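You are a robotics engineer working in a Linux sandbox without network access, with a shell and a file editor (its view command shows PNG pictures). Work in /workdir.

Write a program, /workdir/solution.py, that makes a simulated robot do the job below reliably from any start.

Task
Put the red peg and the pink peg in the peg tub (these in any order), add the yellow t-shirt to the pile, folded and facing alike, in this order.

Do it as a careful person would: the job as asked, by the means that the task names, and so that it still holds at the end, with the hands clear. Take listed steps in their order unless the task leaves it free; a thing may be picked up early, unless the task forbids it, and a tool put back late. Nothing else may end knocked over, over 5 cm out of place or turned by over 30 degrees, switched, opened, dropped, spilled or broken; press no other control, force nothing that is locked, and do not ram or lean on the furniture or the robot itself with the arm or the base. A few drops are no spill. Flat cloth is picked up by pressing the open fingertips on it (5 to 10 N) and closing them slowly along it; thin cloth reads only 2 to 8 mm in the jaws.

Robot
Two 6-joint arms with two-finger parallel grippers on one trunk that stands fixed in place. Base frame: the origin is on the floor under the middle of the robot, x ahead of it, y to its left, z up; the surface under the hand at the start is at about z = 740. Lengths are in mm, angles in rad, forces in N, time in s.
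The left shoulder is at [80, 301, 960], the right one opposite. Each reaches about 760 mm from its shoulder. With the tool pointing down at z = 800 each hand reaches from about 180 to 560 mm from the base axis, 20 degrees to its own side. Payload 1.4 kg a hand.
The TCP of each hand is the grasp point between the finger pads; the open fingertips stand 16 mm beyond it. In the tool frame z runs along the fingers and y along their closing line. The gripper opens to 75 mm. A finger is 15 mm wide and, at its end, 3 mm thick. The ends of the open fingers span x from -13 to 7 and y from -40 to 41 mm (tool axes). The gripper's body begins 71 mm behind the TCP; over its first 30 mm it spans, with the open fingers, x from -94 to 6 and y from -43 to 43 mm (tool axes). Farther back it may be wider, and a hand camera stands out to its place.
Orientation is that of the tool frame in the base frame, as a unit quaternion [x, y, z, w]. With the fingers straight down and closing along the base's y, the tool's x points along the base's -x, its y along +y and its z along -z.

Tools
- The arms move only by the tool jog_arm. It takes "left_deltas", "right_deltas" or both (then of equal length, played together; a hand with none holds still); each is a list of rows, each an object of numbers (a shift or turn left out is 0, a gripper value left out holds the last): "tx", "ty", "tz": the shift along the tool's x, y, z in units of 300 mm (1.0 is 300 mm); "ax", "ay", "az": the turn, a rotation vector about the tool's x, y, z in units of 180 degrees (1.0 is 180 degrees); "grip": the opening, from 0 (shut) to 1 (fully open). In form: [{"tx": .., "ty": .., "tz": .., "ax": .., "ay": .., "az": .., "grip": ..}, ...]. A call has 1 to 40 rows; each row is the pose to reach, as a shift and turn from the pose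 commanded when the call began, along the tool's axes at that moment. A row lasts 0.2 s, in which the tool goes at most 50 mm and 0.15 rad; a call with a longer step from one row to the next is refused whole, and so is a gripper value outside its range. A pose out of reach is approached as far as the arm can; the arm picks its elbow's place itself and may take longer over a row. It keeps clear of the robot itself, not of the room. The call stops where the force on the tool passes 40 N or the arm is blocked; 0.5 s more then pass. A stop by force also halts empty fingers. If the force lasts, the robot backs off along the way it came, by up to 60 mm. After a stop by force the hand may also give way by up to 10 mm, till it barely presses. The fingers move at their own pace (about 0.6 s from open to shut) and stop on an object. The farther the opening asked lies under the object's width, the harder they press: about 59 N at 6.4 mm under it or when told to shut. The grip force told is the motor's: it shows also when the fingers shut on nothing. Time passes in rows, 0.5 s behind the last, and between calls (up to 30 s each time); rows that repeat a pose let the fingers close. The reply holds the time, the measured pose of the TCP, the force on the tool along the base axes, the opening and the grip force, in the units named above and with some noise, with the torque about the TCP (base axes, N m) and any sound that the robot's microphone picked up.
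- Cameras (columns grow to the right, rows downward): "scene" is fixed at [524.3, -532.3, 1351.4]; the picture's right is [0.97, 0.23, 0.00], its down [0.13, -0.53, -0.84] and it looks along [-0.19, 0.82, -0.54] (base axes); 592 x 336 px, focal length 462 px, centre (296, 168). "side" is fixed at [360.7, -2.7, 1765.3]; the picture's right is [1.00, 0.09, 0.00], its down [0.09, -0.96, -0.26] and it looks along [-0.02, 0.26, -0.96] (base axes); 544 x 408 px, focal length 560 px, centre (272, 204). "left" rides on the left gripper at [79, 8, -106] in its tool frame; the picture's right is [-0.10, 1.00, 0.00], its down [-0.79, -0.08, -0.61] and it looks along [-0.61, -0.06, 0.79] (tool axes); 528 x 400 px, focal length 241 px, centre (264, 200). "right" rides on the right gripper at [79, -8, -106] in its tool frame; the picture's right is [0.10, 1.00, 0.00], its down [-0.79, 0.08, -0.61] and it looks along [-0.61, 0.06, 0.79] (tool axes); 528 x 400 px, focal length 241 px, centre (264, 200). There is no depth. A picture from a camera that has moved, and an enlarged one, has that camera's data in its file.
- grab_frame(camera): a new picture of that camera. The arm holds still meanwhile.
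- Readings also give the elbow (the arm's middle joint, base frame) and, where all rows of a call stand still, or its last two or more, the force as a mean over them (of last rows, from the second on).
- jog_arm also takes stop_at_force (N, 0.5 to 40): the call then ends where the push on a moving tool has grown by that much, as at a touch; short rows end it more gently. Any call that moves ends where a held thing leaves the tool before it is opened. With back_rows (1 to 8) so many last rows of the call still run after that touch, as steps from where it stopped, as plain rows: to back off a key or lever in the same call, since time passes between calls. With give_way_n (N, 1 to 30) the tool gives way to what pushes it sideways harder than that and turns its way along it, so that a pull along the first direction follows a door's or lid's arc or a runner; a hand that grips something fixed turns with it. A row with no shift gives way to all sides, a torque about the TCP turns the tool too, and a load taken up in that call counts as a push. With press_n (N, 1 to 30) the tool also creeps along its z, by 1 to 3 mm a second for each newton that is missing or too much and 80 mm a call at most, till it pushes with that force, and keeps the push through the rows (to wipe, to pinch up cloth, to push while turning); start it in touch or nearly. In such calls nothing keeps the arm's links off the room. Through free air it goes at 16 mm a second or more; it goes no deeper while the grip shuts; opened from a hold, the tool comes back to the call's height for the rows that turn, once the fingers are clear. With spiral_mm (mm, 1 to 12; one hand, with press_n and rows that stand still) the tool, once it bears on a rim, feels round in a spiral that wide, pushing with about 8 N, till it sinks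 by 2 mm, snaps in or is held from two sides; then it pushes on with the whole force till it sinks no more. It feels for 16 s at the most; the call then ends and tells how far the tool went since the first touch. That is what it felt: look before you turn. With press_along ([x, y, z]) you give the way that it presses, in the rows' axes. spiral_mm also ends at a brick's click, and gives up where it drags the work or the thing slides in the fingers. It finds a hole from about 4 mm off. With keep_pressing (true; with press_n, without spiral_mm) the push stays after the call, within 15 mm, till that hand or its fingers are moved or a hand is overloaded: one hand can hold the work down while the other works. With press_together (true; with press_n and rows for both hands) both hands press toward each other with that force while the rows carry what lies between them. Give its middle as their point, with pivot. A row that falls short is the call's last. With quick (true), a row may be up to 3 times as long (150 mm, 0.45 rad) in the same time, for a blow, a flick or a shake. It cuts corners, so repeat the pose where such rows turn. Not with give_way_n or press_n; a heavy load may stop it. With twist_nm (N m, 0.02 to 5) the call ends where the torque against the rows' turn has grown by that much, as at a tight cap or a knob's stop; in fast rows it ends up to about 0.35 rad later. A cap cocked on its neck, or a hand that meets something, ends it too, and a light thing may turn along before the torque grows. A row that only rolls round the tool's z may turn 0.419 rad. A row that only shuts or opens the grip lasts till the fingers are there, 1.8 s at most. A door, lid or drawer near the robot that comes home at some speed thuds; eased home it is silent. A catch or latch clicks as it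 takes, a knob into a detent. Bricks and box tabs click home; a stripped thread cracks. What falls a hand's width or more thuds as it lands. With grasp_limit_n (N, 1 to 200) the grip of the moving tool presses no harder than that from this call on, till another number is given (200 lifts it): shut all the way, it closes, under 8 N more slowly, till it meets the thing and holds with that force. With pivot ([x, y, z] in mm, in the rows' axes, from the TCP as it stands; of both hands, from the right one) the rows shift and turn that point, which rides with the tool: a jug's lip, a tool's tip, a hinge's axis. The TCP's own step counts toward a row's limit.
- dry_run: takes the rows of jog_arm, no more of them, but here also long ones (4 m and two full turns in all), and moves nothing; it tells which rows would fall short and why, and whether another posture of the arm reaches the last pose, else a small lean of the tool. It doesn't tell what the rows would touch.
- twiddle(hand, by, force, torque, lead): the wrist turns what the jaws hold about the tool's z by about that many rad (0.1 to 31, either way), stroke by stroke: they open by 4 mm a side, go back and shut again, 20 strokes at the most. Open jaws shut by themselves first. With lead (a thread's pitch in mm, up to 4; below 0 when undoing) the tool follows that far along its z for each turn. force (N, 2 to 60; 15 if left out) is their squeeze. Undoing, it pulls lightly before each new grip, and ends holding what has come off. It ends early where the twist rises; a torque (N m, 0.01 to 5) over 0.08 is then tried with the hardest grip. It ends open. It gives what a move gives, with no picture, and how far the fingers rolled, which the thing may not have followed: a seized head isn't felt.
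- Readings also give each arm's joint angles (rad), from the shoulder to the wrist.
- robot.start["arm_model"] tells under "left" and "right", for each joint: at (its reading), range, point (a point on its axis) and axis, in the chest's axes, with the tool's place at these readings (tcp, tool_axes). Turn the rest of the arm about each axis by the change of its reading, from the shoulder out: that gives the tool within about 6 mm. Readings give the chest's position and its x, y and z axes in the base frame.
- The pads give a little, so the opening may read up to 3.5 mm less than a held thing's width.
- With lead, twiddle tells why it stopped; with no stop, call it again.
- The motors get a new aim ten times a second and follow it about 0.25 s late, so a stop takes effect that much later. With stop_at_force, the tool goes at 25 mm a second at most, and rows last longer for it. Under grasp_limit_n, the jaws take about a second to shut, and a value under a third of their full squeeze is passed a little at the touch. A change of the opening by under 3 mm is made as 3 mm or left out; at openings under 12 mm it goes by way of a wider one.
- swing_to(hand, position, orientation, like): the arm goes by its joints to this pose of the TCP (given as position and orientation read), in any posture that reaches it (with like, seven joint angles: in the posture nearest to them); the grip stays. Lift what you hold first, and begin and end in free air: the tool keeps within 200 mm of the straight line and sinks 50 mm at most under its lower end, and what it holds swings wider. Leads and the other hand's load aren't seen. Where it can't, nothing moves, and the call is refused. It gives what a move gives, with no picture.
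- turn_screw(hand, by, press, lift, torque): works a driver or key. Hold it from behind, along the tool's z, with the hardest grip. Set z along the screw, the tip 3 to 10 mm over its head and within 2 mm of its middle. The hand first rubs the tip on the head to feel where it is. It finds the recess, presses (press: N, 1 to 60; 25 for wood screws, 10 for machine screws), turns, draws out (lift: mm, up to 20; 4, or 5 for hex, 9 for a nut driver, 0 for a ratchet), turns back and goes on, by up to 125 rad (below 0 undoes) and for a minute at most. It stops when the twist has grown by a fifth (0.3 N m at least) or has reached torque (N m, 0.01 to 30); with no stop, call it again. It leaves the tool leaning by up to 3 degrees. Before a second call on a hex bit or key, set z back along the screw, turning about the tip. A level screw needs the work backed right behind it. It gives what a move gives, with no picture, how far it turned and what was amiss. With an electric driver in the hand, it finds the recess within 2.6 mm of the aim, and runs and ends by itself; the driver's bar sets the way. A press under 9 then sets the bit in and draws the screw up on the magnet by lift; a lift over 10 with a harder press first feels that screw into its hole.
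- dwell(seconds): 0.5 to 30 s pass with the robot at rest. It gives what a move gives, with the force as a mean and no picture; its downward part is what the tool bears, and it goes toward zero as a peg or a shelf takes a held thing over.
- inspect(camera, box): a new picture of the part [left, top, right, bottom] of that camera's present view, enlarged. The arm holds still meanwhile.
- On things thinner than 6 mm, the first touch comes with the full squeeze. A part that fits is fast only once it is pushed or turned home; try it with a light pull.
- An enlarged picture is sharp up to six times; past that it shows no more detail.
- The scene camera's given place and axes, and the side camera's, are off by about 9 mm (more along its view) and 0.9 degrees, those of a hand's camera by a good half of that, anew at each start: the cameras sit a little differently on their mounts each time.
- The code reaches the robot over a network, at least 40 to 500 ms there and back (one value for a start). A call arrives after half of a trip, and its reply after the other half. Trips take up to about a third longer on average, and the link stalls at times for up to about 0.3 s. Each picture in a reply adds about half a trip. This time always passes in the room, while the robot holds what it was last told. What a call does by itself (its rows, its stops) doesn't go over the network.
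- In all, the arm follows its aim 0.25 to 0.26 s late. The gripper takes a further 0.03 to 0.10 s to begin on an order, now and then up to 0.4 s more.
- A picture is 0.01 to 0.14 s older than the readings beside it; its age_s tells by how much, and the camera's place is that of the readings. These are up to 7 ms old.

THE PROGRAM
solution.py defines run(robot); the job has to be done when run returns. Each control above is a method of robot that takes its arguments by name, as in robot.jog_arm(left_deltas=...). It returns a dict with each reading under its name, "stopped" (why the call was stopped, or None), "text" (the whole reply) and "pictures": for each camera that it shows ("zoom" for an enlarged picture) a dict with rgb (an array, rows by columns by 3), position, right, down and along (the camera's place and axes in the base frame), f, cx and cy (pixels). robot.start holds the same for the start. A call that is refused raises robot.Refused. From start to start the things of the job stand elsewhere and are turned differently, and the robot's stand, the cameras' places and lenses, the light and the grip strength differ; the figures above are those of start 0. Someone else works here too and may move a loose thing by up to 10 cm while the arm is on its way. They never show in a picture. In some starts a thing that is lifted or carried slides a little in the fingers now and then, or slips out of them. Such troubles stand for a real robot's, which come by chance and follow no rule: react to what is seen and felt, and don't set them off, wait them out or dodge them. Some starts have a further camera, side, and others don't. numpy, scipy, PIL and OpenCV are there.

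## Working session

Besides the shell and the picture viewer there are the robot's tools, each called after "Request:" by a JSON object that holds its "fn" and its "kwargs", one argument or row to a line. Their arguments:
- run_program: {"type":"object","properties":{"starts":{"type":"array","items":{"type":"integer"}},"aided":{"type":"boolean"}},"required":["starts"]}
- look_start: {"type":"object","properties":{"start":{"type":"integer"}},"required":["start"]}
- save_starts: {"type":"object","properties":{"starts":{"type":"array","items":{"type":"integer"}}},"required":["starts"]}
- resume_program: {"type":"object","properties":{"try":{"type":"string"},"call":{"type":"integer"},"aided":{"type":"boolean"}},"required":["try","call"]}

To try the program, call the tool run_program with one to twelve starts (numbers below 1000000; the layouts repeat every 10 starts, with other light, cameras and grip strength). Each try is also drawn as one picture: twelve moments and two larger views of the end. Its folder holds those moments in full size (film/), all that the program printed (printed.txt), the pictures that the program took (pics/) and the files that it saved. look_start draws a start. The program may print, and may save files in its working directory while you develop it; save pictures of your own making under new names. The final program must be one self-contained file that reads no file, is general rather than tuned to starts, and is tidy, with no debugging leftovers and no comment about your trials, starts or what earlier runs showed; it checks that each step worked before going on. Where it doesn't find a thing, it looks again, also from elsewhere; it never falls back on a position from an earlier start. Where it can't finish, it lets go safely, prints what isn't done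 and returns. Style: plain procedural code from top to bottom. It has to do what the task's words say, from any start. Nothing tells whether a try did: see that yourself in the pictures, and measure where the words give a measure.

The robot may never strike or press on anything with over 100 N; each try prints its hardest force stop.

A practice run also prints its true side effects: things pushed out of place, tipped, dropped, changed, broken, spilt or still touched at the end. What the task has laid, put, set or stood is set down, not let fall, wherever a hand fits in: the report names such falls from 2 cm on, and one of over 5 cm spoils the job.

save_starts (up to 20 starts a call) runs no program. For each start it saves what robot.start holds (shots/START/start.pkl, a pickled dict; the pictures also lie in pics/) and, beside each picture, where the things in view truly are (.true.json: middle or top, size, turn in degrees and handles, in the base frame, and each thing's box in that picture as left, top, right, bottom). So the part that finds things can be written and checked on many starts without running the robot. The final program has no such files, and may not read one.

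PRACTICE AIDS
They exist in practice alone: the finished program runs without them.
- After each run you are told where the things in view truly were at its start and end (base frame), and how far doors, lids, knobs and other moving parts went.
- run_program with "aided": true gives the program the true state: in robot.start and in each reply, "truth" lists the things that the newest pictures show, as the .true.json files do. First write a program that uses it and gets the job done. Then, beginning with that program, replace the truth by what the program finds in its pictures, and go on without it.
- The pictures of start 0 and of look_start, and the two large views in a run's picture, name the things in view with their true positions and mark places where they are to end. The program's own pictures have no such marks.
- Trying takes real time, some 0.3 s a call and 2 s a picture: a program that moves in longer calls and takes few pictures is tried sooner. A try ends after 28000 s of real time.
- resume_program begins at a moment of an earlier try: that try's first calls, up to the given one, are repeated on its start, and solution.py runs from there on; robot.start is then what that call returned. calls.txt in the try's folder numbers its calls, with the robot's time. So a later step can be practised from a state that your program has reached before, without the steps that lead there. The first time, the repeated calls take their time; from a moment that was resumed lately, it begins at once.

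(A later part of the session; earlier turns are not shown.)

Request:
{"fn": "run_program", "kwargs": {
  "starts": [21,22,24,26,28,29],
  "aided": true
}}

```text
start 21: the program ran to its end; ended at 155 s after 117 calls; force stops 0; side effects: line peg pink was dropped, not set down; picture: runs/011_start21/film.png
truly, at the start (base frame, mm): red peg middle [249.0, 363.0, 748.0], turned 19.0 degrees; peg tub middle [612.0, 552.0, 757.0], turned 76.0 degrees; pink peg middle [387.0, 326.0, 748.0], turned 36.0 degrees; yellow t-shirt middle [441.0, 100.0, 742.0], its own corners (two of the hem, then the upper outer ends) [[209.0, -67.0, 742.0], [210.0, 266.0, 742.0], [556.0, 352.0, 743.0], [556.0, -153.0, 743.0]], the middle of its top edge [644.0, 100.0, 742.0], 100% lying open; folded blue t-shirt middle [378.0, 548.0, 771.0], turned -101.0 degrees; folded white t-shirt middle [376.0, 548.0, 750.0], turned -104.0 degrees; side panel middle [287.0, -295.0, 768.0], turned -90.0 degrees; side panel middle [235.0, -295.0, 768.0], turned -90.0 degrees; green roof middle [375.0, -291.0, 750.0], turned -90.0 degrees
truly, at the end (base frame, mm): red peg middle [631.0, 548.0, 753.0], turned 64.0 degrees; peg tub middle [612.0, 552.0, 757.0], turned 76.0 degrees; pink peg middle [599.0, 539.0, 753.0], turned 82.0 degrees; yellow t-shirt middle [441.0, 100.0, 742.0], its own corners (two of the hem, then the upper outer ends) [[209.0, -67.0, 742.0], [210.0, 266.0, 742.0], [556.0, 352.0, 743.0], [556.0, -153.0, 743.0]], the middle of its top edge [644.0, 100.0, 742.0], 100% lying open; side panel middle [287.0, -295.0, 768.0], turned -90.0 degrees; side panel middle [235.0, -295.0, 768.0], turned -90.0 degrees; long bench middle [245.0, -450.0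, 749.0], turned -90.0 degrees; green roof middle [375.0, -291.0, 750.0], turned -90.0 degrees; folded blue t-shirt middle [378.0, 548.0, 771.0], turned -101.0 degrees; long bench middle [245.0, -565.0, 749.0], turned -90.0 degrees; folded white t-shirt middle [376.0, 548.0, 750.0], turned -104.0 degrees; floor board middle [498.0, -395.0, 779.0], turned -90.0 degrees; driver seat middle [245.0, -660.0, 757.0], turned -90.0 degrees; windscreen frame middle [245.0, -715.0, 768.0], turned -90.0 degrees; leaflet middle [643.0, -560.0, 873.0], turned -90.0 degrees

start 22: the program ran to its end; ended at 372 s after 307 calls; force stops 0; side effects: none; picture: runs/011_start22/film.png
truly, at the start (base frame, mm): red peg middle [305.0, 283.0, 748.0], turned 0.0 degrees; peg tub middle [717.0, 515.0, 757.0], turned -89.0 degrees; pink peg middle [313.0, 244.0, 748.0], turned -3.0 degrees; yellow t-shirt middle [491.0, 50.0, 742.0], its own corners (two of the hem, then the upper outer ends) [[259.0, -117.0, 742.0], [260.0, 216.0, 742.0], [606.0, 302.0, 743.0], [606.0, -203.0, 743.0]], the middle of its top edge [694.0, 50.0, 742.0], 100% lying open; folded blue t-shirt middle [401.0, 462.0, 771.0], turned -86.0 degrees; folded white t-shirt middle [402.0, 468.0, 750.0], turned -89.0 degrees; side panel middle [285.0, -345.0, 768.0], turned -90.0 degrees; side panel middle [337.0, -345.0, 768.0], turned -90.0 degrees
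truly, at the end (base frame, mm): red peg middle [699.0, 502.0, 752.0], turned 78.0 degrees; peg tub middle [717.0, 515.0, 757.0], turned -89.0 degrees; pink peg middle [317.0, 241.0, 748.0], turned -2.0 degrees; yellow t-shirt middle [491.0, 50.0, 742.0], its own corners (two of the hem, then the upper outer ends) [[259.0, -117.0, 742.0], [260.0, 216.0, 742.0], [606.0, 302.0, 743.0], [606.0, -203.0, 743.0]], the middle of its top edge [694.0, 50.0, 742.0], 100% lying open; side panel middle [285.0, -345.0, 768.0], turned -90.0 degrees; side panel middle [337.0, -345.0, 768.0], turned -90.0 degrees; folded blue t-shirt middle [401.0, 462.0, 771.0], turned -86.0 degrees; long bench middle [295.0, -500.0, 749.0], turned -90.0 degrees; folded white t-shirt middle [402.0, 468.0, 750.0], turned -89.0 degrees; green roof middle [425.0, -341.0, 750.0], turned -90.0 degrees; long bench middle [295.0, -615.0, 749.0], turned -90.0 degrees; floor board middle [548.0, -445.0, 779.0], turned -90.0 degrees; driver seat middle [295.0, -710.0, 757.0], turned -90.0 degrees

start 24: the program ran to its end; ended at 247 s after 173 calls; force stops 0; side effects: none; picture: runs/011_start24/film.png
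truly, at the start (base frame, mm): red peg middle [295.0, 330.0, 748.0], turned 8.0 degrees; peg tub middle [663.0, 443.0, 757.0], turned 142.0 degrees; pink peg middle [411.0, 286.0, 748.0], turned -7.0 degrees; yellow t-shirt middle [491.0, 100.0, 742.0], its own corners (two of the hem, then the upper outer ends) [[259.0, -67.0, 742.0], [260.0, 266.0, 742.0], [606.0, 352.0, 743.0], [606.0, -153.0, 743.0]], the middle of its top edge [694.0, 100.0, 742.0], 100% lying open; folded blue t-shirt middle [403.0, 480.0, 771.0], turned -81.0 degrees; folded white t-shirt middle [403.0, 489.0, 750.0], turned -84.0 degrees; side panel middle [285.0, -295.0, 768.0], turned -90.0 degrees; side panel middle [337.0, -295.0, 768.0], turned -90.0 degrees; green roof middle [425.0, -291.0, 750.0], turned -90.0 degrees
truly, at the end (base frame, mm): red peg middle [651.0, 459.0, 752.0], turned -29.0 degrees; peg tub middle [656.0, 435.0, 757.0], turned 140.0 degrees; pink peg middle [661.0, 419.0, 768.0], turned 20.0 degrees; yellow t-shirt middle [491.0, 100.0, 742.0], its own corners (two of the hem, then the upper outer ends) [[259.0, -67.0, 742.0], [260.0, 266.0, 742.0], [606.0, 352.0, 743.0], [606.0, -153.0, 743.0]], the middle of its top edge [694.0, 100.0, 742.0], 100% lying open; side panel middle [285.0, -295.0, 768.0], turned -90.0 degrees; side panel middle [337.0, -295.0, 768.0], turned -90.0 degrees; long bench middle [295.0, -450.0, 749.0], turned -90.0 degrees; folded blue t-shirt middle [396.0, 483.0, 771.0], turned -83.0 degrees; green roof middle [425.0, -291.0, 750.0], turned -90.0 degrees; folded white t-shirt middle [402.0, 489.0, 750.0], turned -84.0 degrees; long bench middle [295.0, -565.0, 749.0], turned -90.0 degrees; floor board middle [548.0, -395.0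, 779.0], turned -90.0 degrees; driver seat middle [295.0, -660.0, 757.0], turned -90.0 degrees; windscreen frame middle [295.0, -715.0, 768.0], turned -90.0 degrees

start 26: the program ran to its end; ended at 168 s after 118 calls; force stops 0; side effects: none; picture: runs/011_start26/film.png
truly, at the start (base frame, mm): red peg middle [276.0, 341.0, 748.0], turned -11.0 degrees; peg tub middle [609.0, 493.0, 757.0], turned -164.0 degrees; pink peg middle [375.0, 341.0, 748.0], turned 0.0 degrees; yellow t-shirt middle [441.0, 150.0, 742.0], its own corners (two of the hem, then the upper outer ends) [[210.0, -17.0, 742.0], [210.0, 316.0, 742.0], [556.0, 402.0, 743.0], [556.0, -103.0, 743.0]], the middle of its top edge [644.0, 150.0, 742.0], 100% lying open; folded blue t-shirt middle [351.0, 541.0, 771.0], turned -90.0 degrees; folded white t-shirt middle [349.0, 543.0, 750.0], turned -93.0 degrees; side panel middle [287.0, -245.0, 768.0], turned -90.0 degrees; side panel middle [235.0, -245.0, 768.0], turned -90.0 degrees; green roof middle [375.0, -241.0, 750.0], turned -90.0 degrees
truly, at the end (base frame, mm): red peg middle [595.0, 512.0, 752.0], turned 22.0 degrees; peg tub middle [614.0, 494.0, 757.0], turned -165.0 degrees; pink peg middle [597.0, 480.0, 752.0], turned 15.0 degrees; yellow t-shirt middle [441.0, 150.0, 742.0], its own corners (two of the hem, then the upper outer ends) [[210.0, -17.0, 742.0], [210.0, 316.0, 742.0], [556.0, 402.0, 743.0], [556.0, -103.0, 743.0]], the middle of its top edge [644.0, 150.0, 742.0], 100% lying open; long bench middle [245.0, -400.0, 749.0], turned -90.0 degrees; side panel middle [287.0, -245.0, 768.0], turned -90.0 degrees; side panel middle [235.0, -245.0, 768.0], turned -90.0 degrees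; long bench middle [245.0, -515.0, 749.0], turned -90.0 degrees; green roof middle [375.0, -241.0, 750.0], turned -90.0 degrees; folded blue t-shirt middle [351.0, 541.0, 771.0], turned -90.0 degrees; folded white t-shirt middle [349.0, 543.0, 750.0], turned -93.0 degrees; floor board middle [498.0, -345.0, 779.0], turned -90.0 degrees; driver seat middle [245.0, -610.0, 757.0], turned -90.0 degrees; windscreen frame middle [245.0, -665.0, 768.0], turned -90.0 degrees; leaflet middle [643.0, -510.0, 873.0], turned -90.0 degrees

start 28: the program ran to its end; ended at 194 s after 153 calls; force stops 0; side effects: line peg red was dropped, not set down; picture: runs/011_start28/film.png
truly, at the start (base frame, mm): red peg middle [283.0, 376.0, 748.0], turned -16.0 degrees; peg tub middle [704.0, 443.0, 757.0], turned -6.0 degrees; pink peg middle [418.0, 365.0, 748.0], turned 5.0 degrees; yellow t-shirt middle [491.0, 150.0, 742.0], its own corners (two of the hem, then the upper outer ends) [[260.0, -17.0, 742.0], [260.0, 316.0, 742.0], [606.0, 402.0, 743.0], [606.0, -103.0, 743.0]], the middle of its top edge [694.0, 150.0, 742.0], 100% lying open; folded blue t-shirt middle [397.0, 542.0, 771.0], turned -76.0 degrees; folded white t-shirt middle [396.0, 551.0, 750.0], turned -78.0 degrees; side panel middle [285.0, -245.0, 768.0], turned -90.0 degrees; side panel middle [337.0, -245.0, 768.0], turned -90.0 degrees; green roof middle [425.0, -241.0, 750.0], turned -90.0 degrees
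truly, at the end (base frame, mm): red peg middle [323.0, 322.0, 749.0], turned 4.0 degrees; peg tub middle [697.0, 438.0, 757.0], turned -5.0 degrees; pink peg middle [680.0, 427.0, 752.0], turned 1.0 degrees; yellow t-shirt middle [491.0, 150.0, 742.0], its own corners (two of the hem, then the upper outer ends) [[260.0, -17.0, 742.0], [260.0, 316.0, 743.0], [606.0, 402.0, 743.0], [606.0, -103.0, 743.0]], the middle of its top edge [694.0, 150.0, 742.0], 100% lying open; long bench middle [295.0, -400.0, 749.0], turned -90.0 degrees; side panel middle [285.0, -245.0, 768.0], turned -90.0 degrees; side panel middle [337.0, -245.0, 768.0], turned -90.0 degrees; long bench middle [295.0, -515.0, 749.0], turned -90.0 degrees; folded blue t-shirt middle [392.0, 544.0, 771.0], turned -77.0 degrees; green roof middle [425.0, -241.0, 750.0], turned -90.0 degrees; folded white t-shirt middle [395.0, 551.0, 750.0], turned -79.0 degrees; driver seat middle [295.0, -610.0, 757.0], turned -90.0 degrees; floor board middle [548.0, -345.0, 779.0], turned -90.0 degrees; windscreen frame middle [295.0, -665.0, 768.0], turned -90.0 degrees

start 29: the program ran to its end; ended at 131 s after 97 calls; force stops 0; side effects: line peg pink was dropped, not set down; picture: runs/011_start29/film.png
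truly, at the start (base frame, mm): red peg middle [277.0, 243.0, 748.0], turned -9.0 degrees; peg tub middle [656.0, 547.0, 757.0], turned 112.0 degrees; pink peg middle [338.0, 290.0, 748.0], turned 0.0 degrees; yellow t-shirt middle [491.0, 50.0, 742.0], its own corners (two of the hem, then the upper outer ends) [[259.0, -117.0, 742.0], [260.0, 216.0, 742.0], [606.0, 302.0, 743.0], [606.0, -203.0, 743.0]], the middle of its top edge [694.0, 50.0, 742.0], 100% lying open; folded blue t-shirt middle [391.0, 433.0, 771.0], turned -82.0 degrees; folded white t-shirt middle [391.0, 441.0, 750.0], turned -85.0 degrees; side panel middle [285.0, -345.0, 768.0], turned -90.0 degrees; side panel middle [337.0, -345.0, 768.0], turned -90.0 degrees
truly, at the end (base frame, mm): red peg middle [277.0, 243.0, 748.0], turned -9.0 degrees; peg tub middle [659.0, 549.0, 757.0], turned 113.0 degrees; pink peg middle [575.0, 507.0, 748.0], turned 118.0 degrees; yellow t-shirt middle [491.0, 50.0, 742.0], its own corners (two of the hem, then the upper outer ends) [[259.0, -117.0, 742.0], [260.0, 216.0, 742.0], [606.0, 302.0, 743.0], [606.0, -203.0, 743.0]], the middle of its top edge [694.0, 50.0, 742.0], 100% lying open; side panel middle [285.0, -345.0, 768.0], turned -90.0 degrees; side panel middle [337.0, -345.0, 768.0], turned -90.0 degrees; folded blue t-shirt middle [387.0, 435.0, 771.0], turned -83.0 degrees; folded white t-shirt middle [390.0, 442.0, 750.0], turned -85.0 degrees; long bench middle [295.0, -500.0, 749.0], turned -90.0 degrees; green roof middle [425.0, -341.0, 750.0], turned -90.0 degrees; long bench middle [295.0, -615.0, 749.0], turned -90.0 degrees; floor board middle [548.0, -445.0, 779.0], turned -90.0 degrees; driver seat middle [295.0, -710.0,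 757.0], turned -90.0 degrees
```

```bash
cd /workdir; cat runs/011_start21/log.txt | cut -c1-170 | sed -n '1,200p' | grep -v "^  view"
```

```text
  rest:323 t=2.9 r=3 |l [267 359 930] e[-4 -1  0] F[-2  2  2] w74.9 |r [ 269 -362  928] e[-1 -2 -2] F[-6  3 -3] w74.9 
  go:312 t=4.6 r=5 |l [301 256 991] e[ 1 -2  1] F[-1  1 -5] w74.9 
  go:312 t=8.8 r=10 |l [405 209 988] e[-1  0 -2] F[-7  4 -4] w74.9 
  go:312 t=13.6 r=17 |l [482 306 858] e[-4 -2 -2] F[-5 -1  1] w74.9 
  go:312 t=16.6 r=21 |l [387 157 919] e[ 0 -1 -1] F[ 9 -1  1] w74.9 
  go:312 t=21.4 r=26 |l [299  13 858] e[-1  4 -2] F[0 0 4] w74.9 
  rest:323 t=25.8 r=32 |l [272 360 928] e[ 2  0 -2] F[-6 -2 -4] w74.9 
  go:312 t=28.2 r=34 |r [302 -57 989] e[ 2  5 -1] F[-6 -5 -4] w74.9 
  go:312 t=32.4 r=38 |r [406 -13 991] e[ 0 -1  1] F[-11 -12  -8] w74.9 
  go:312 t=37.3 r=43 |r [ 482 -111  858] e[-4  1 -2] F[1 0 4] w74.9 
  go:312 t=40.3 r=46 |r [388  37 912] e[ 1 -1 -8] F[ 1  0 -5] w74.9 
  go:312 t=45.2 r=51 |r [299 186 861] e[-1 -2  1] F[ -5 -12  -1] w74.9 
  rest:323 t=50.3 r=55 |r [ 272 -363  929] e[ 3 -3 -1] F[-5  2 -4] w74.9 
calibration [1.  1.2 1.1 1.2 1.  0.6 1.1 1.  1.3 1.4 1.2 0.3] [201.3 102.3  -0.3] [ 0.6 -0.9  0.7 -0.3  0.5 -2.6] [-0.   0.   0.   0.7 -0.9 -3. ]
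  go:312 t=53.6 r=59 |l [529 398 931] e[3 0 1] F[-15  -6  -5] w0.0 
  go:312 t=56.5 r=63 |l [501 480 973] e[-6  0 -7] F[ 2  1 -4] w0.0 
  go:312 t=60.9 r=67 |l [332 309 899] e[-4 -1 -1] F[8 0 0] w0.0 
  go:312 t=63.7 r=71 |l [222 359 981] e[1 1 1] F[ 3 -2  1] w0.0 
  dry left hand would fall short: row 5, 6, 7, 8 (row 5: the arm would meet the robot's body; short by 8.0 mm and 0.035 rad; no clear posture reaches the last pose from h
  dry left hand would fall short: row 8 (row 8: the arm would meet the robot's body; short by 13.0 mm and 0.0 rad; no clear posture reaches the last pose from here; it do
  pick_peg:681 t=67.2 r=75 |l [230 359 776] e[-16  -6   0] F[ 0 -1  3] w38.1 
  settle:300 t=68.0 r=75 |l [245 364 773] e[ 0 -1 -3] F[-4 -2  3] w38.1 
  settle:300 t=68.8 r=76 |l [246 365 773] e[ 0  0 -3] F[-4 -3  0] w38.1 
  settle:300 t=69.6 r=77 |l [251 367 775] e[ 6  3 -1] F[-4 -4  1] w38.1 
red peg [245. 365.  19.  82.  22.] [250. 364.  19.  90.  24.]
  pick_peg:694 t=72.8 r=80 |l [254 367 749] e[8 4 5] F[-1  1  5] w38.1 
  pick_peg:695 t=75.0 r=82 |l [253 367 748] e[7 4 4] F[0 0 5] w16.4 
  pick_peg:696 t=76.4 r=84 |l [254 366 864] e[8 3 0] F[ 0  2 -4] w16.4 
  place_peg:706 t=80.1 r=90 |l [585 526 868] e[ 0 -1  3] F[-13  -7  -2] w16.4 
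tub [612. 548.  75. 144.  92.] [610. 551.  76. 143.  90.]
  place_peg:714 t=83.1 r=95 |l [631 551 816] e[5 6 6] F[5 4 2] w16.4 
  settle:300 t=85.7 r=98 |l [617 541 789] e[ -9  -4 -21] F[ 5  4 -1] w16.4 
  settle:300 t=86.5 r=99 |l [623 543 807] e[-3 -1 -3] F[15  9  0] w16.4 
  settle:300 t=88.4 r=101 |l [628 546 815] e[3 1 5] F[-2 -1 -4] w16.4 
  place_peg:716 t=90.4 r=103 |l [631 547 781] e[ 6  3 30] F[-1  0  4] w16.4 
  place_peg:718 t=92.9 r=105 |l [587 526 858] e[ 2 -1 -7] F[15  8  0] w26.2 
  go:312 t=94.2 r=106 |l [549 500 923] e[ 7  3 -7] F[-4 -2 -3] w0.0 
  go:312 t=98.8 r=110 |l [334 310 897] e[-2  0 -3] F[8 1 2] w0.0 
  pick_peg:681 t=102.5 r=114 |l [376 323 774] e[-13  -4  -2] F[1 0 4] w38.1 
  settle:300 t=103.3 r=115 |l [392 326 772] e[ 3 -2 -4] F[ 3 -1  1] w38.1 
  settle:300 t=104.1 r=115 |l [392 328 772] e[ 4  1 -4] F[ 0 -1 -1] w38.1 
  settle:300 t=104.8 r=116 |l [390 329 773] e[ 1  1 -3] F[ 1 -2 -1] w38.1 
pink peg [388. 327.  35.  85.  24.] [387. 328.  36.  91.  24.]
  pick_peg:694 t=107.9 r=119 |l [389 331 753] e[1 2 9] F[ 1 -1  4] w38.1 
  pick_peg:695 t=110.2 r=120 |l [389 332 751] e[1 3 7] F[ 0 -2  5] w16.4 
  pick_peg:696 t=111.6 r=122 |l [396 332 864] e[8 4 0] F[ 0  0 -5] w16.4 
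  place_peg:706 t=115.2 r=126 |l [563 534 869] e[1 5 4] F[-10  -7  -2] w16.4 
tub [611. 546.  75. 142.  91.] [611. 549.  76. 141.  90.]
the left hand cannot reach [603. 549. 810.]
['pink peg']
  go:312 t=120.8 r=132 |l [319 317 757] e[-11   0  -1] F[1 1 4] w30.4 
  settle:300 t=121.6 r=133 |l [332 318 755] e[ 2  1 -3] F[-2  3  2] w30.4 
  settle:300 t=122.4 r=134 |l [333 318 755] e[ 3  0 -3] F[-2  2  0] w30.4 
  settle:300 t=123.2 r=134 |l [332 317 755] e[ 2  0 -3] F[-3  1  0] w30.4 
  main:785 t=124.6 r=136 |l [332 317 748] e[2 0 7] F[0 2 4] w30.4 
  main:787 t=125.4 r=137 |l [332 318 746] e[2 0 5] F[0 1 5] w30.4 
     dq [ 0.08 -0.91 -0.28  0.69  0.19  0.2 ] lead [ 1.  1.  1. -1.  1. -1.] [-0.12, 0.12, -0.09]
  main:787 t=126.2 r=137 |l [333 318 745] e[3 0 4] F[1 1 3] w30.4 
     dq [ 0.08 -0.68 -0.28  0.4   0.19  0.2 ] lead [ 1.  1.  1. -1.  1. -1.] [-0.13, 0.15, -0.06]
  main:787 t=126.9 r=138 |l [333 318 743] e[3 0 2] F[0 1 5] w30.4 
     dq [ 0.08 -0.28 -0.28 -0.    0.19  0.2 ] lead [ 1.  1.  1. -1.  1. -1.] [-0.13, 0.14, -0.09]
  main:787 t=127.7 r=139 |l [332 317 741] e[2 0 0] F[0 1 4] w30.4 
     dq [ 0.08  0.12 -0.16 -0.23  0.19  0.37] lead [ 1.  1.  1. -1.  1. -1.] [-0.16, 0.12, -0.07]
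  main:789 t=128.7 r=140 |l [341 318 791] e[11  0  1] F[-1  0 -3] w30.4 
  go:312 t=131.5 r=143 |l [509 400 752] e[-11  -2  -6] F[ 0 -1  3] w30.4 
  settle:300 t=132.3 r=144 |l [517 402 753] e[-3  0 -5] F[-7 -2  2] w30.4 
  settle:300 t=133.1 r=145 |l [520 401 755] e[ 0 -1 -3] F[-7 -2  2] w30.4 
  settle:300 t=133.8 r=146 |l [519 402 755] e[-1  0 -3] F[-8 -3  1] w30.4 
  main:785 t=135.2 r=147 |l [522 403 748] e[2 1 7] F[-7 -3  4] w30.4 
  main:787 t=136.0 r=148 |l [523 403 747] e[3 1 6] F[-5 -2  2] w30.4 
     dq [-0.04 -0.57 -0.36  0.38 -0.12 -0.41] lead [-1.  1.  1. -1. -1. -1.] [-0.01, 0.19, 0.09]
  main:787 t=136.8 r=149 |l [520 403 741] e[0 0 0] F[-6 -2  2] w30.4 
     dq [-0.04  0.23 -0.36  0.33 -0.12 -0.41] lead [-1.  1.  1. -1. -1. -1.] [0.01, 0.03, 0.09]
  main:787 t=137.6 r=149 |l [520 402 740] e[ 0  0 -1] F[-4 -2  6] w30.4 
     dq [-0.04  0.34 -0.36  0.33 -0.24 -0.41] lead [-1.  1.  1. -1. -1. -1.] [0.12, 0.08, 0.12]
  main:787 t=138.3 r=150 |l [520 403 740] e[ 0  0 -1] F[-5 -2  7] w30.4 
     dq [-0.04  0.34 -0.36  0.33 -0.12 -0.41] lead [-1.  1.  1. -1. -1. -1.] [0.11, -0.01, 0.1]
  main:789 t=139.5 r=152 |l [526 404 791] e[6 1 1] F[ 0 -2 -3] w30.4 
  go:312 t=143.7 r=156 |l [410 309 757] e[-10  -3  -1] F[0 1 4] w30.4 
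  settle:300 t=144.5 r=157 |l [418 311 756] e[-2 -1 -2] F[-4 -1  2] w30.4 
  settle:300 t=145.3 r=158 |l [420 311 756] e[ 0 -1 -2] F[-7 -2  3] w30.4 
  main:785 t=146.7 r=159 |l [420 311 742] e[ 0 -1  1] F[-5 -1  4] w30.4 
  main:787 t=147.5 r=160 |l [422 312 741] e[ 2 -1  0] F[-6  0  5] w30.4 
     dq [ 0.05  0.06 -0.04 -0.26 -0.18 -0.28] lead [ 1.  1.  1. -1. -1. -1.] [0.11, 0.17, 0.04]
  main:787 t=148.2 r=161 |l [422 312 741] e[ 2 -1  0] F[-6 -1  6] w30.4 
     dq [ 0.05  0.06 -0.04 -0.26 -0.18 -0.28] lead [ 1.  1.  1. -1. -1. -1.] [0.0, 0.08, 0.01]
  main:787 t=149.0 r=162 |l [422 312 741] e[2 0 0] F[-5 -1  8] w30.4 
     dq [ 0.05  0.06 -0.04 -0.38 -0.07 -0.28] lead [ 1.  1.  1. -1. -1. -1.] [0.02, 0.07, 0.01]
  main:787 t=149.8 r=162 |l [422 312 741] e[2 0 0] F[-5 -1 10] w30.4 
     dq [ 0.05  0.06 -0.04 -0.38 -0.07 -0.28] lead [ 1.  1.  1. -1. -1. -1.] [0.06, 0.06, -0.02]
  main:789 t=151.0 r=164 |l [429 313 792] e[9 1 2] F[ 1  0 -3] w30.4 
  rest:323 t=155.2 r=168 |l [270 357 929] e[ 0 -3 -1] F[7 0 1] w30.4 
```

```bash
cd /workdir && for s in 22 24 26 28 29; do echo == $s; grep -v "^  [a-z_]*:[0-9]* t=\|^  view\|dq\|^  dry" runs/011_start$s/log.txt | cut -c1-200 | head -24; done
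```

```text
== 22
calibration [0.5 0.7 0.9 1.2 0.7 0.4 1.2 1.  1.5 1.3 3.2 0.6] [240.7  49.4   0.3] [ 0.1 -0.7  0.8  2.9  0.4  1.2] [ 0.1 -0.3  1.   1.3 -0.9 -0.5]
red peg [288. 283.  -4.  81.  18.] [292. 282.   1.  88.  24.]
tub [699. 502. -87. 124. 109.] [697. 507. -88. 137.  88.]
pink peg [295. 241.  -3.  82.  23.] None
pink peg [296. 244.  -3.  83.  22.] None
pink peg [297. 244.  -3.  83.  23.] None
pink peg [296. 243.  -3.  83.  23.] None
pink peg [297. 244.  -3.  84.  23.] None
pink peg [297. 243.  -3.  83.  22.] None
pink peg [296. 244.  -3.  83.  22.] None
pink peg [297. 244.  -3.  82.  23.] None
pink peg [298. 243.  -3.  84.  23.] None
pink peg [296. 244.  -3.  84.  22.] None
pink peg [297. 244.  -3.  83.  22.] None
pink peg [296. 243.  -3.  83.  23.] None
pink peg [297. 243.  -3.  84.  23.] None
pink peg [296. 243.  -3.  83.  22.] None
pink peg [296. 243.  -3.  83.  23.] None
pink peg [297. 244.  -3.  82.  22.] None
pink peg [297. 243.  -3.  84.  22.] None
pink peg [297. 243.  -3.  84.  22.] None
pink peg [297. 243.  -3.  83.  23.] None
pink peg [296. 243.  -3.  84.  22.] None
['pink peg']
== 24
calibration [1.  0.9 1.2 1.2 1.3 0.5 0.8 0.8 1.  1.1 0.9 0.5] [258.7 104.7   1.1] [-1.4 -1.1  0.8 -0.7 -0.9 -0.9] [ 0.9 -0.4 -0.  -3.1 -0.7  4.3]
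red peg [294. 336.   9.  82.  22.] [296. 333.   9.  90.  24.]
tub [658. 450. -38. 139.  98.] [657. 457. -38. 139.  91.]
pink peg [411. 294.  -6.  84.  23.] [413. 291.  -6.  90.  24.]
tub [649. 439. -38. 136. 111.] None
tub [655. 436. -38. 123. 110.] None
tub [654. 437. -38. 121. 110.] None
[]
== 26
calibration [0.9 0.9 1.3 1.2 0.8 0.2 1.2 1.  1.3 1.2 1.  0.7] [199.9 152.8  -0.2] [ 0.9 -0.7  0.2  0.9  1.6 -1.2] [-0.2  0.   0.   0.6 -0.6  3.2]
red peg [280. 342. -12.  64.  18.] [276. 340. -11.  88.  24.]
tub [602. 489.  15. 140.  92.] [600. 492.  16. 143.  91.]
pink peg [372. 342.  -1.  85.  22.] [373. 339.   0.  94.  23.]
tub [594. 488.  16. 140.  92.] [592. 489.  16. 144.  91.]
[]
== 28
calibration [1.  1.  1.3 1.  0.8 0.3 0.9 1.  1.  1.  3.3 0.2] [254.7 146.   -0.6] [ 0.8 -0.5  0.4 -0.8 -0.   2.6] [-0.1 -0.2 -0.2  1.2  0.9 -0.5]
red peg [290. 373. -17.  76.  23.] [288. 370. -16.  92.  24.]
red peg [286. 372. -17.  83.  22.] [289. 369. -17.  91.  24.]
tub [703. 431.  -7. 148.  92.] [695. 432.  -8. 154.  89.]
the left hand cannot reach [705. 445. 810.]
    > heard: thud
pink peg [417. 358.   7.  78.  23.] [419. 358.   5. 102.  24.]
pink peg [422. 359.   4.  84.  23.] [420. 357.   5. 102.  24.]
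pink peg [421. 359.   4.  84.  22.] [417. 358.   4.  98.  24.]
tub [703. 431.  -7. 148.  92.] [696. 433.  -6. 153.  89.]
['red peg']
== 29
calibration [1.  1.3 1.4 1.2 1.1 0.6 0.8 0.9 1.5 1.1 1.2 0.7] [256.6  48.    0.1] [ 0.4 -0.6  0.2 -0.8  0.3  1.6] [ 0.5 -0.1 -0.2 -0.6  0.9 -2.1]
red peg [279. 241. -13.  79.  20.] [205. 138.  90.  89.  37.]
the red peg is out of reach
pink peg [340. 288.  -0.  83.  23.] [343. 287.  -1.  88.  23.]
tub [655. 539. -69. 142.  98.] [656. 543. -68. 138.  91.]
the left hand cannot reach [646. 536. 810.]
['red peg', 'pink peg']
    > heard: thud
```

```bash
cd /workdir && ls && cat mk.sh && wc -l src/* && cat src/a_head.py src/b_arm.py
```

```text
__pycache__
e1.py
e2.py
e3.py
e4.py
e5.py
e6.py
e7.py
e8.py
kin.py
lib.py
mk.sh
mont.py
pics
pv.py
rect.py
runs
rv.py
see.py
shots
solution.py
src
start0
summ.py
t1.py
t10.py
t2.py
t3.py
t4.py
t5.py
t6.py
t7.py
t8.py
t9.py
v
#!/bin/sh
cd /workdir/src && cat a_head.py b_arm.py c_see.py d_pegs.py $(ls e_*.py 2>/dev/null) z_dev.py $1 > ../solution.py && python3 -m py_compile ../solution.py
  110 src/a_head.py
  215 src/b_arm.py
  262 src/c_see.py
  161 src/d_pegs.py
   12 src/x1.py
   30 src/z_dev.py
  790 total
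"""Put two pegs in the peg tub, then fold the yellow t-shirt and lay it on the pile.

Lengths are in mm and angles in degrees unless a name says otherwise. A hand's pose is
that of its fingertips, in the base frame, after the correction found by calibrate().
"""
import cv2
import numpy as np

HANDS = ("left", "right")
SIDE = {"left": 1, "right": -1}
TABLE = 740.0
CLOTH = TABLE + 2
UP = np.array([0.0, 0.0, 1.0])

# The robot: fingertip in the tool frame, and per joint its dead band, sag and stiffness.
TIP = np.array([5.0, 0.0, 16.0])
PLAY = np.radians([0.35, 1.3, 1.15, 1.2, 0.75, 2.1])
SAG = np.radians([0.0, -0.08, 0.0, -0.6, -0.55, -0.6]) / 100
STIFFNESS = np.array([160.0, 160.0, 160.0, 30.0, 30.0, 20.0]) * 1000

# The flat t-shirt: u runs from the hem to the collar, v to the left of its middle.
HEM_CORNER = np.array([0.0, 166.5])
CUFF_CORNER = np.array([341.0, 261.0])
NECK = 434.0
HALF_OUTLINE = np.array([HEM_CORNER, (265, 166.5), (250, 205), CUFF_CORNER, (401, 156),
                         (438, 66), (449, 54), (437, 34), (NECK, 0)])
OUTLINE = np.vstack([HALF_OUTLINE[:-1] * [1, -1], HALF_OUTLINE[::-1]])

UNKNOWN, BARE, YELLOW, GREEN, RED, PINK, BLUE, OTHER = range(8)

robot = None
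now = {}
arms = {}
whites = {}


class Failed(Exception):
    """A step did not work, or cannot be done."""


# ---------------------------------------------------------------- geometry

def unit(angle):
    return np.array([np.cos(np.radians(angle)), np.sin(np.radians(angle))])


def heading(d):
    return float(np.degrees(np.arctan2(d[1], d[0])))


def wrap(angle, period=360.0):
    return (angle + period / 2) % period - period / 2


def at(xy, z):
    return np.array([xy[0], xy[1], z], float)


def rotation(vector):
    return cv2.Rodrigues(np.asarray(vector, float))[0]


def rotation_vector(R):
    w = np.array([R[2, 1] - R[1, 2], R[0, 2] - R[2, 0], R[1, 0] - R[0, 1]]) / 2
    size = np.linalg.norm(w)
    return w * np.arctan2(size, (np.trace(R) - 1) / 2) / max(size, 1e-12)


def from_quaternion(q):
    v = np.array(q[:3], float)
    size = np.linalg.norm(v)
    return rotation(v * 2 * np.arctan2(size, q[3]) / max(size, 1e-12))


def tool(yaw, tilt=0.0, toward=None):
    """Fingers down, closing across yaw, their tips swung out by tilt (toward yaw if not told)."""
    d = unit(yaw if toward is None else toward)
    return (rotation(np.radians(tilt) * np.array([d[1], -d[0], 0]))
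            @ rotation(np.radians(yaw) * UP) @ np.diag([-1.0, 1.0, -1.0]))


def to_base(frame, uv):
    """A frame on the table is (x, y, angle)."""
    return np.asarray(uv, float) @ np.array([unit(frame[2]), unit(frame[2] + 90)]) + frame[:2]


def to_frame(frame, xy):
    return (np.asarray(xy, float)[..., :2] - frame[:2]) @ np.array([unit(frame[2]), unit(frame[2] + 90)]).T


def offsets(points, polygon):
    """Signed distances of points from a polygon's edge."""
    sides = np.roll(polygon, -1, 0) - polygon
    d = points[:, None] - polygon
    d = d - np.clip((d * sides).sum(2) / (sides ** 2).sum(1), 0, 1)[..., None] * sides
    k = (d ** 2).sum(2).argmin(1)
    d, sides = d[np.arange(len(d)), k], sides[k]
    return np.linalg.norm(d, axis=1) * np.sign(d[:, 0] * sides[:, 1] - d[:, 1] * sides[:, 0])


def robust_fit(residuals, start, spread, scales):
    """Gauss-Newton with outliers weighted down and a normal prior around the start."""
    x = np.zeros(len(start))
    for scale in scales:
        e = residuals(start + x * spread)
        J = np.array([residuals(start + (x + d) * spread) - e for d in np.eye(len(x)) * 0.02]).T / 0.02
        w = 0.4 / (scale ** 2 + e ** 2)
        x = x - np.linalg.solve(J.T @ (J * w[:, None]) + np.eye(len(x)), J.T @ (w * e) + x)
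    return start + x * spread


# ---------------------------------------------------------------- arms

def set_up_arms():
    now.update(robot.start if "left_position" in robot.start else robot.dwell(seconds=0.5))
    origin, axes = np.array(now["chest position"]), np.array(now["chest axes"])
    for hand in HANDS:
        model = robot.start["arm_model"][hand]
        limits = np.array(model["range"], float)
        used = limits[:, 1] - limits[:, 0] > 0.1
        axis = np.array(model["axis"])[used] @ axes
        u, _, v = np.linalg.svd((np.array(model["tool_axes"]) @ axes).T)
        arms[hand] = {
            "used": used, "limits": limits[used], "at": np.array(model["at"])[used],
            "point": np.array(model["point"])[used] @ axes + origin,
            "axis": axis / np.linalg.norm(axis, axis=1)[:, None],
            "tcp": np.array(model["tcp"]) @ axes + origin, "tool": u @ v,
            "fix": np.zeros(12), "lead": np.zeros(6), "opening": 75.0,
        }
        restart_from_reading(hand)


def joints(hand):
    return np.array(now[hand + "_joint angles"])[arms[hand]["used"]]


def chain(hand, q):
    """The TCP, the tool's axes, and the joints' points and axes, at the angles q."""
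    arm = arms[hand]
    R, shift, points, axes = np.eye(3), np.zeros(3), [], []
    for point, axis, by in zip(arm["point"], arm["axis"], q - arm["at"]):
        points.append(R @ point + shift)
        axes.append(R @ axis)
        turn = rotation(axis * by)
        shift, R = shift + R @ (point - turn @ point), R @ turn
    return R @ arm["tcp"] + shift, R @ arm["tool"], np.array(points), np.array(axes)


def corrected(link, fix):
    """Where fingertips and tool truly are, with the joints' zero errors and their sag."""
    tcp, R, points, axes = link
    tip = tcp + R @ TIP
    lever = np.cross(axes, tcp + R @ [10, 0, -100] - points)[:, 2]
    error = fix[:6] + SAG * lever
    return tip + error @ np.cross(axes, tip - points), rotation(error @ axes) @ R


def pose(hand):
    return corrected(chain(hand, joints(hand)), arms[hand]["fix"])


def solve_joints(hand, tip, R, q):
    """Joint readings near q that put the fingertips at this pose, or None."""
    arm = arms[hand]
    for _ in range(40):
        link = chain(hand, q)
        got, got_R = corrected(link, arm["fix"])
        error = np.r_[tip - got, 200 * rotation_vector(R @ got_R.T)]
        if np.linalg.norm(error) < 0.3:
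            return q
        J = np.vstack([np.cross(link[3], got - link[2]).T, 200 * link[3].T])
        step = J.T @ np.linalg.solve(J @ J.T + 50 * np.eye(6), error)
        q = q + step * min(1.0, 0.4 / np.abs(step).max())
        q = np.clip(q, arm["limits"][:, 0] + 0.05, arm["limits"][:, 1] - 0.05)
    return None


def outward(hand, place):
    return heading(np.asarray(place[:2]) - arms[hand]["point"][0][:2])


def reaching(hand, tip, yaw, least=0.0, toward=None, most=50.0):
    """The least tilted tool at this yaw that reaches tip with the elbow still bent."""
    arm = arms[hand]
    toward = outward(hand, tip) if toward is None else toward
    guess = np.array([np.radians(outward(hand, tip)), 0.5, 1.3, 1.0, 1.57, 0.0])
    for tilt in np.arange(least, most + 1, 2.0):
        R = tool(yaw, tilt, toward)
        q = solve_joints(hand, tip, R, guess)
        if q is not None and q[2] > 0.45 and abs(q[3]) < arm["limits"][3, 1] - 0.1:
            return R
    raise Failed(f"the {hand} hand cannot reach {np.round(tip)}")


def restart_from_reading(hand, lag=0.0):
    arm = arms[hand]
    q = joints(hand)
    arm["lead"] = arm["lead"] * lag
    arm.update(q=q, aim=pose(hand), trim=np.zeros(6), push=0.0,
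               sent=chain(hand, q + PLAY * arm["lead"])[:2])


def plan(paths, step):
    """Cut the paths into rows. Gives per hand a list of (state, commanded pose).

    A path is a list of (tip, tool, opening) or (tip, tool, opening, downward push); None keeps a
    value. Each joint is commanded ahead of its motion by its dead band.
    """
    state = {h: {k: arms[h][k] for k in ("aim", "q", "lead", "trim", "push", "opening", "sent")} for h in paths}
    rows = {h: [] for h in paths}
    for goals in zip(*paths.values()):
        legs, count = {}, 1
        for hand, (tip, R, opening, *push) in zip(paths, goals):
            old = state[hand]
            shift = np.zeros(3) if tip is None else np.asarray(tip, float) - old["aim"][0]
            turn = np.zeros(3) if R is None else rotation_vector(R @ old["aim"][1].T)
            legs[hand] = (old, shift, turn, old["opening"] if opening is None else opening, push[0] if push else 0.0)
            count = max(count, int(np.ceil(max(np.linalg.norm(shift) / step, np.linalg.norm(turn) / 0.125) - 1e-6)))
        for part in np.arange(1, count + 1) / count:
            new = {}
            for hand, (old, shift, turn, opening, push) in legs.items():
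                last = state[hand]
                aim = old["aim"][0] + shift * part, rotation(turn * part) @ old["aim"][1]
                q = solve_joints(hand, *aim, last["q"])
                if q is None:
                    raise Failed(f"the {hand} hand cannot reach {np.round(aim[0])}")
                lead = np.clip(last["lead"] + (q - last["q"]) / 0.004, -1, 1)
                trim = last["trim"] * (1 - np.abs(lead - last["lead"]) / 2)
                push = old["push"] + (push - old["push"]) * part
                _, _, points, axes = chain(hand, q)
                load = -push * np.cross(axes, aim[0] - points)[:, 2] / STIFFNESS
                limits = arms[hand]["limits"]
                command = np.clip(q + PLAY * lead + trim + load, limits[:, 0] + 0.01, limits[:, 1] - 0.01)
                new[hand] = dict(aim=aim, q=q, lead=lead, trim=trim, push=push, opening=opening,
                                 sent=chain(hand, command)[:2])
            add_rows(rows, state, new)
            state = new
    return rows


def add_rows(rows, last, new):
    """Add one step, split up where it is longer than a row may be."""
    gaps = {h: (new[h]["sent"][0] - last[h]["sent"][0],
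                rotation_vector(new[h]["sent"][1] @ last[h]["sent"][1].T)) for h in new}
    count = 1 + int(max(max(np.linalg.norm(d) / 49, np.linalg.norm(r) / 0.147) for d, r in gaps.values()))
    for hand, (shift, turn) in gaps.items():
        tcp, R = last[hand]["sent"]
        for part in np.arange(1, count + 1) / count:
            rows[hand].append(dict(new[hand], sent=(tcp + shift * part, rotation(turn * part) @ R)))


def as_deltas(hand, rows):
    tcp, R = arms[hand]["sent"]
    deltas = []
    for row in rows:
        values = np.r_[R.T @ (row["sent"][0] - tcp) / 300, rotation_vector(R.T @ row["sent"][1]) / np.pi,
                       row["opening"] / 75]
        deltas.append(dict(zip(("tx", "ty", "tz", "ax", "ay", "az", "grip"), map(float, values))))
    return deltas


def move(paths, step=40.0, **options):
    """Play the hands' paths together. Tells whether they ran to their end."""
    rows = plan(paths, step)
    while any(rows.values()):
        batch = {h: rows[h][:40] for h in rows}
        rows = {h: rows[h][40:] for h in rows}
        now.update(robot.jog_arm(**{h + "_deltas": as_deltas(h, batch[h]) for h in batch}, **options))
        for hand in batch:
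            arms[hand].update(batch[hand][-1])
        trace(paths)  #dev
        if now["stopped"] or "out of reach" in now["text"]:
            for hand in batch:
                restart_from_reading(hand, lag=0.0 if now["stopped"] else 1.0)
            return False
    return True


def is_clear(paths):
    """Whether the paths can be played without an arm meeting the robot."""
    try:
        rows = plan(paths, 60.0)
    except Failed:
        return False
    picked = np.unique(np.linspace(0, len(rows[next(iter(rows))]) - 1, 12).round().astype(int))
    reply = robot.dry_run(**{h + "_deltas": as_deltas(h, [rows[h][i] for i in picked]) for h in rows})
    if "short" in reply["text"]: say("  dry", reply["text"][:260])  #dev
    return "short" not in reply["text"]


def settle(hands, within=2.5):
    """Take out what friction has left between the aim and the reading."""
    for _ in range(3):
        off = [h for h in hands if np.linalg.norm(pose(h)[0] - arms[h]["aim"][0]) > within]
        if not off:
            return
        for hand in off:
            arm = arms[hand]
            arm["trim"] = arm["trim"] + np.clip(arm["q"] - joints(hand), -0.03, 0.03)
        move({h: [(None, None, None)] for h in off})


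def go(hand, tip, R, opening=None, clear=850.0):
    """Bring one hand to a pose, travelling no lower than clear."""
    here = arms[hand]["aim"][0]
    path = [(tip, R, opening)]
    if np.linalg.norm(tip[:2] - here[:2]) > 40:
        if tip[2] < clear:
            path.insert(0, (at(tip, clear), R, opening))
        if here[2] < clear - 20:
            path.insert(0, (at(here, clear), None, None))
    if not move({hand: path}):
        raise Failed(f"the {hand} hand was held up on its way")


def resting(hand):
    place = arms[hand]["point"][0][:2] + [210, SIDE[hand] * 60]
    return at(place, 930), tool(SIDE[hand] * 10), None


def rest(*hands):
    """Lift the hands and draw them back to their own sides."""
    if not move({h: [(at(arms[h]["aim"][0], max(arms[h]["aim"][0][2], 870)), None, None), resting(h)] for h in hands}):
        raise Failed("a hand was held up on its way back")
```

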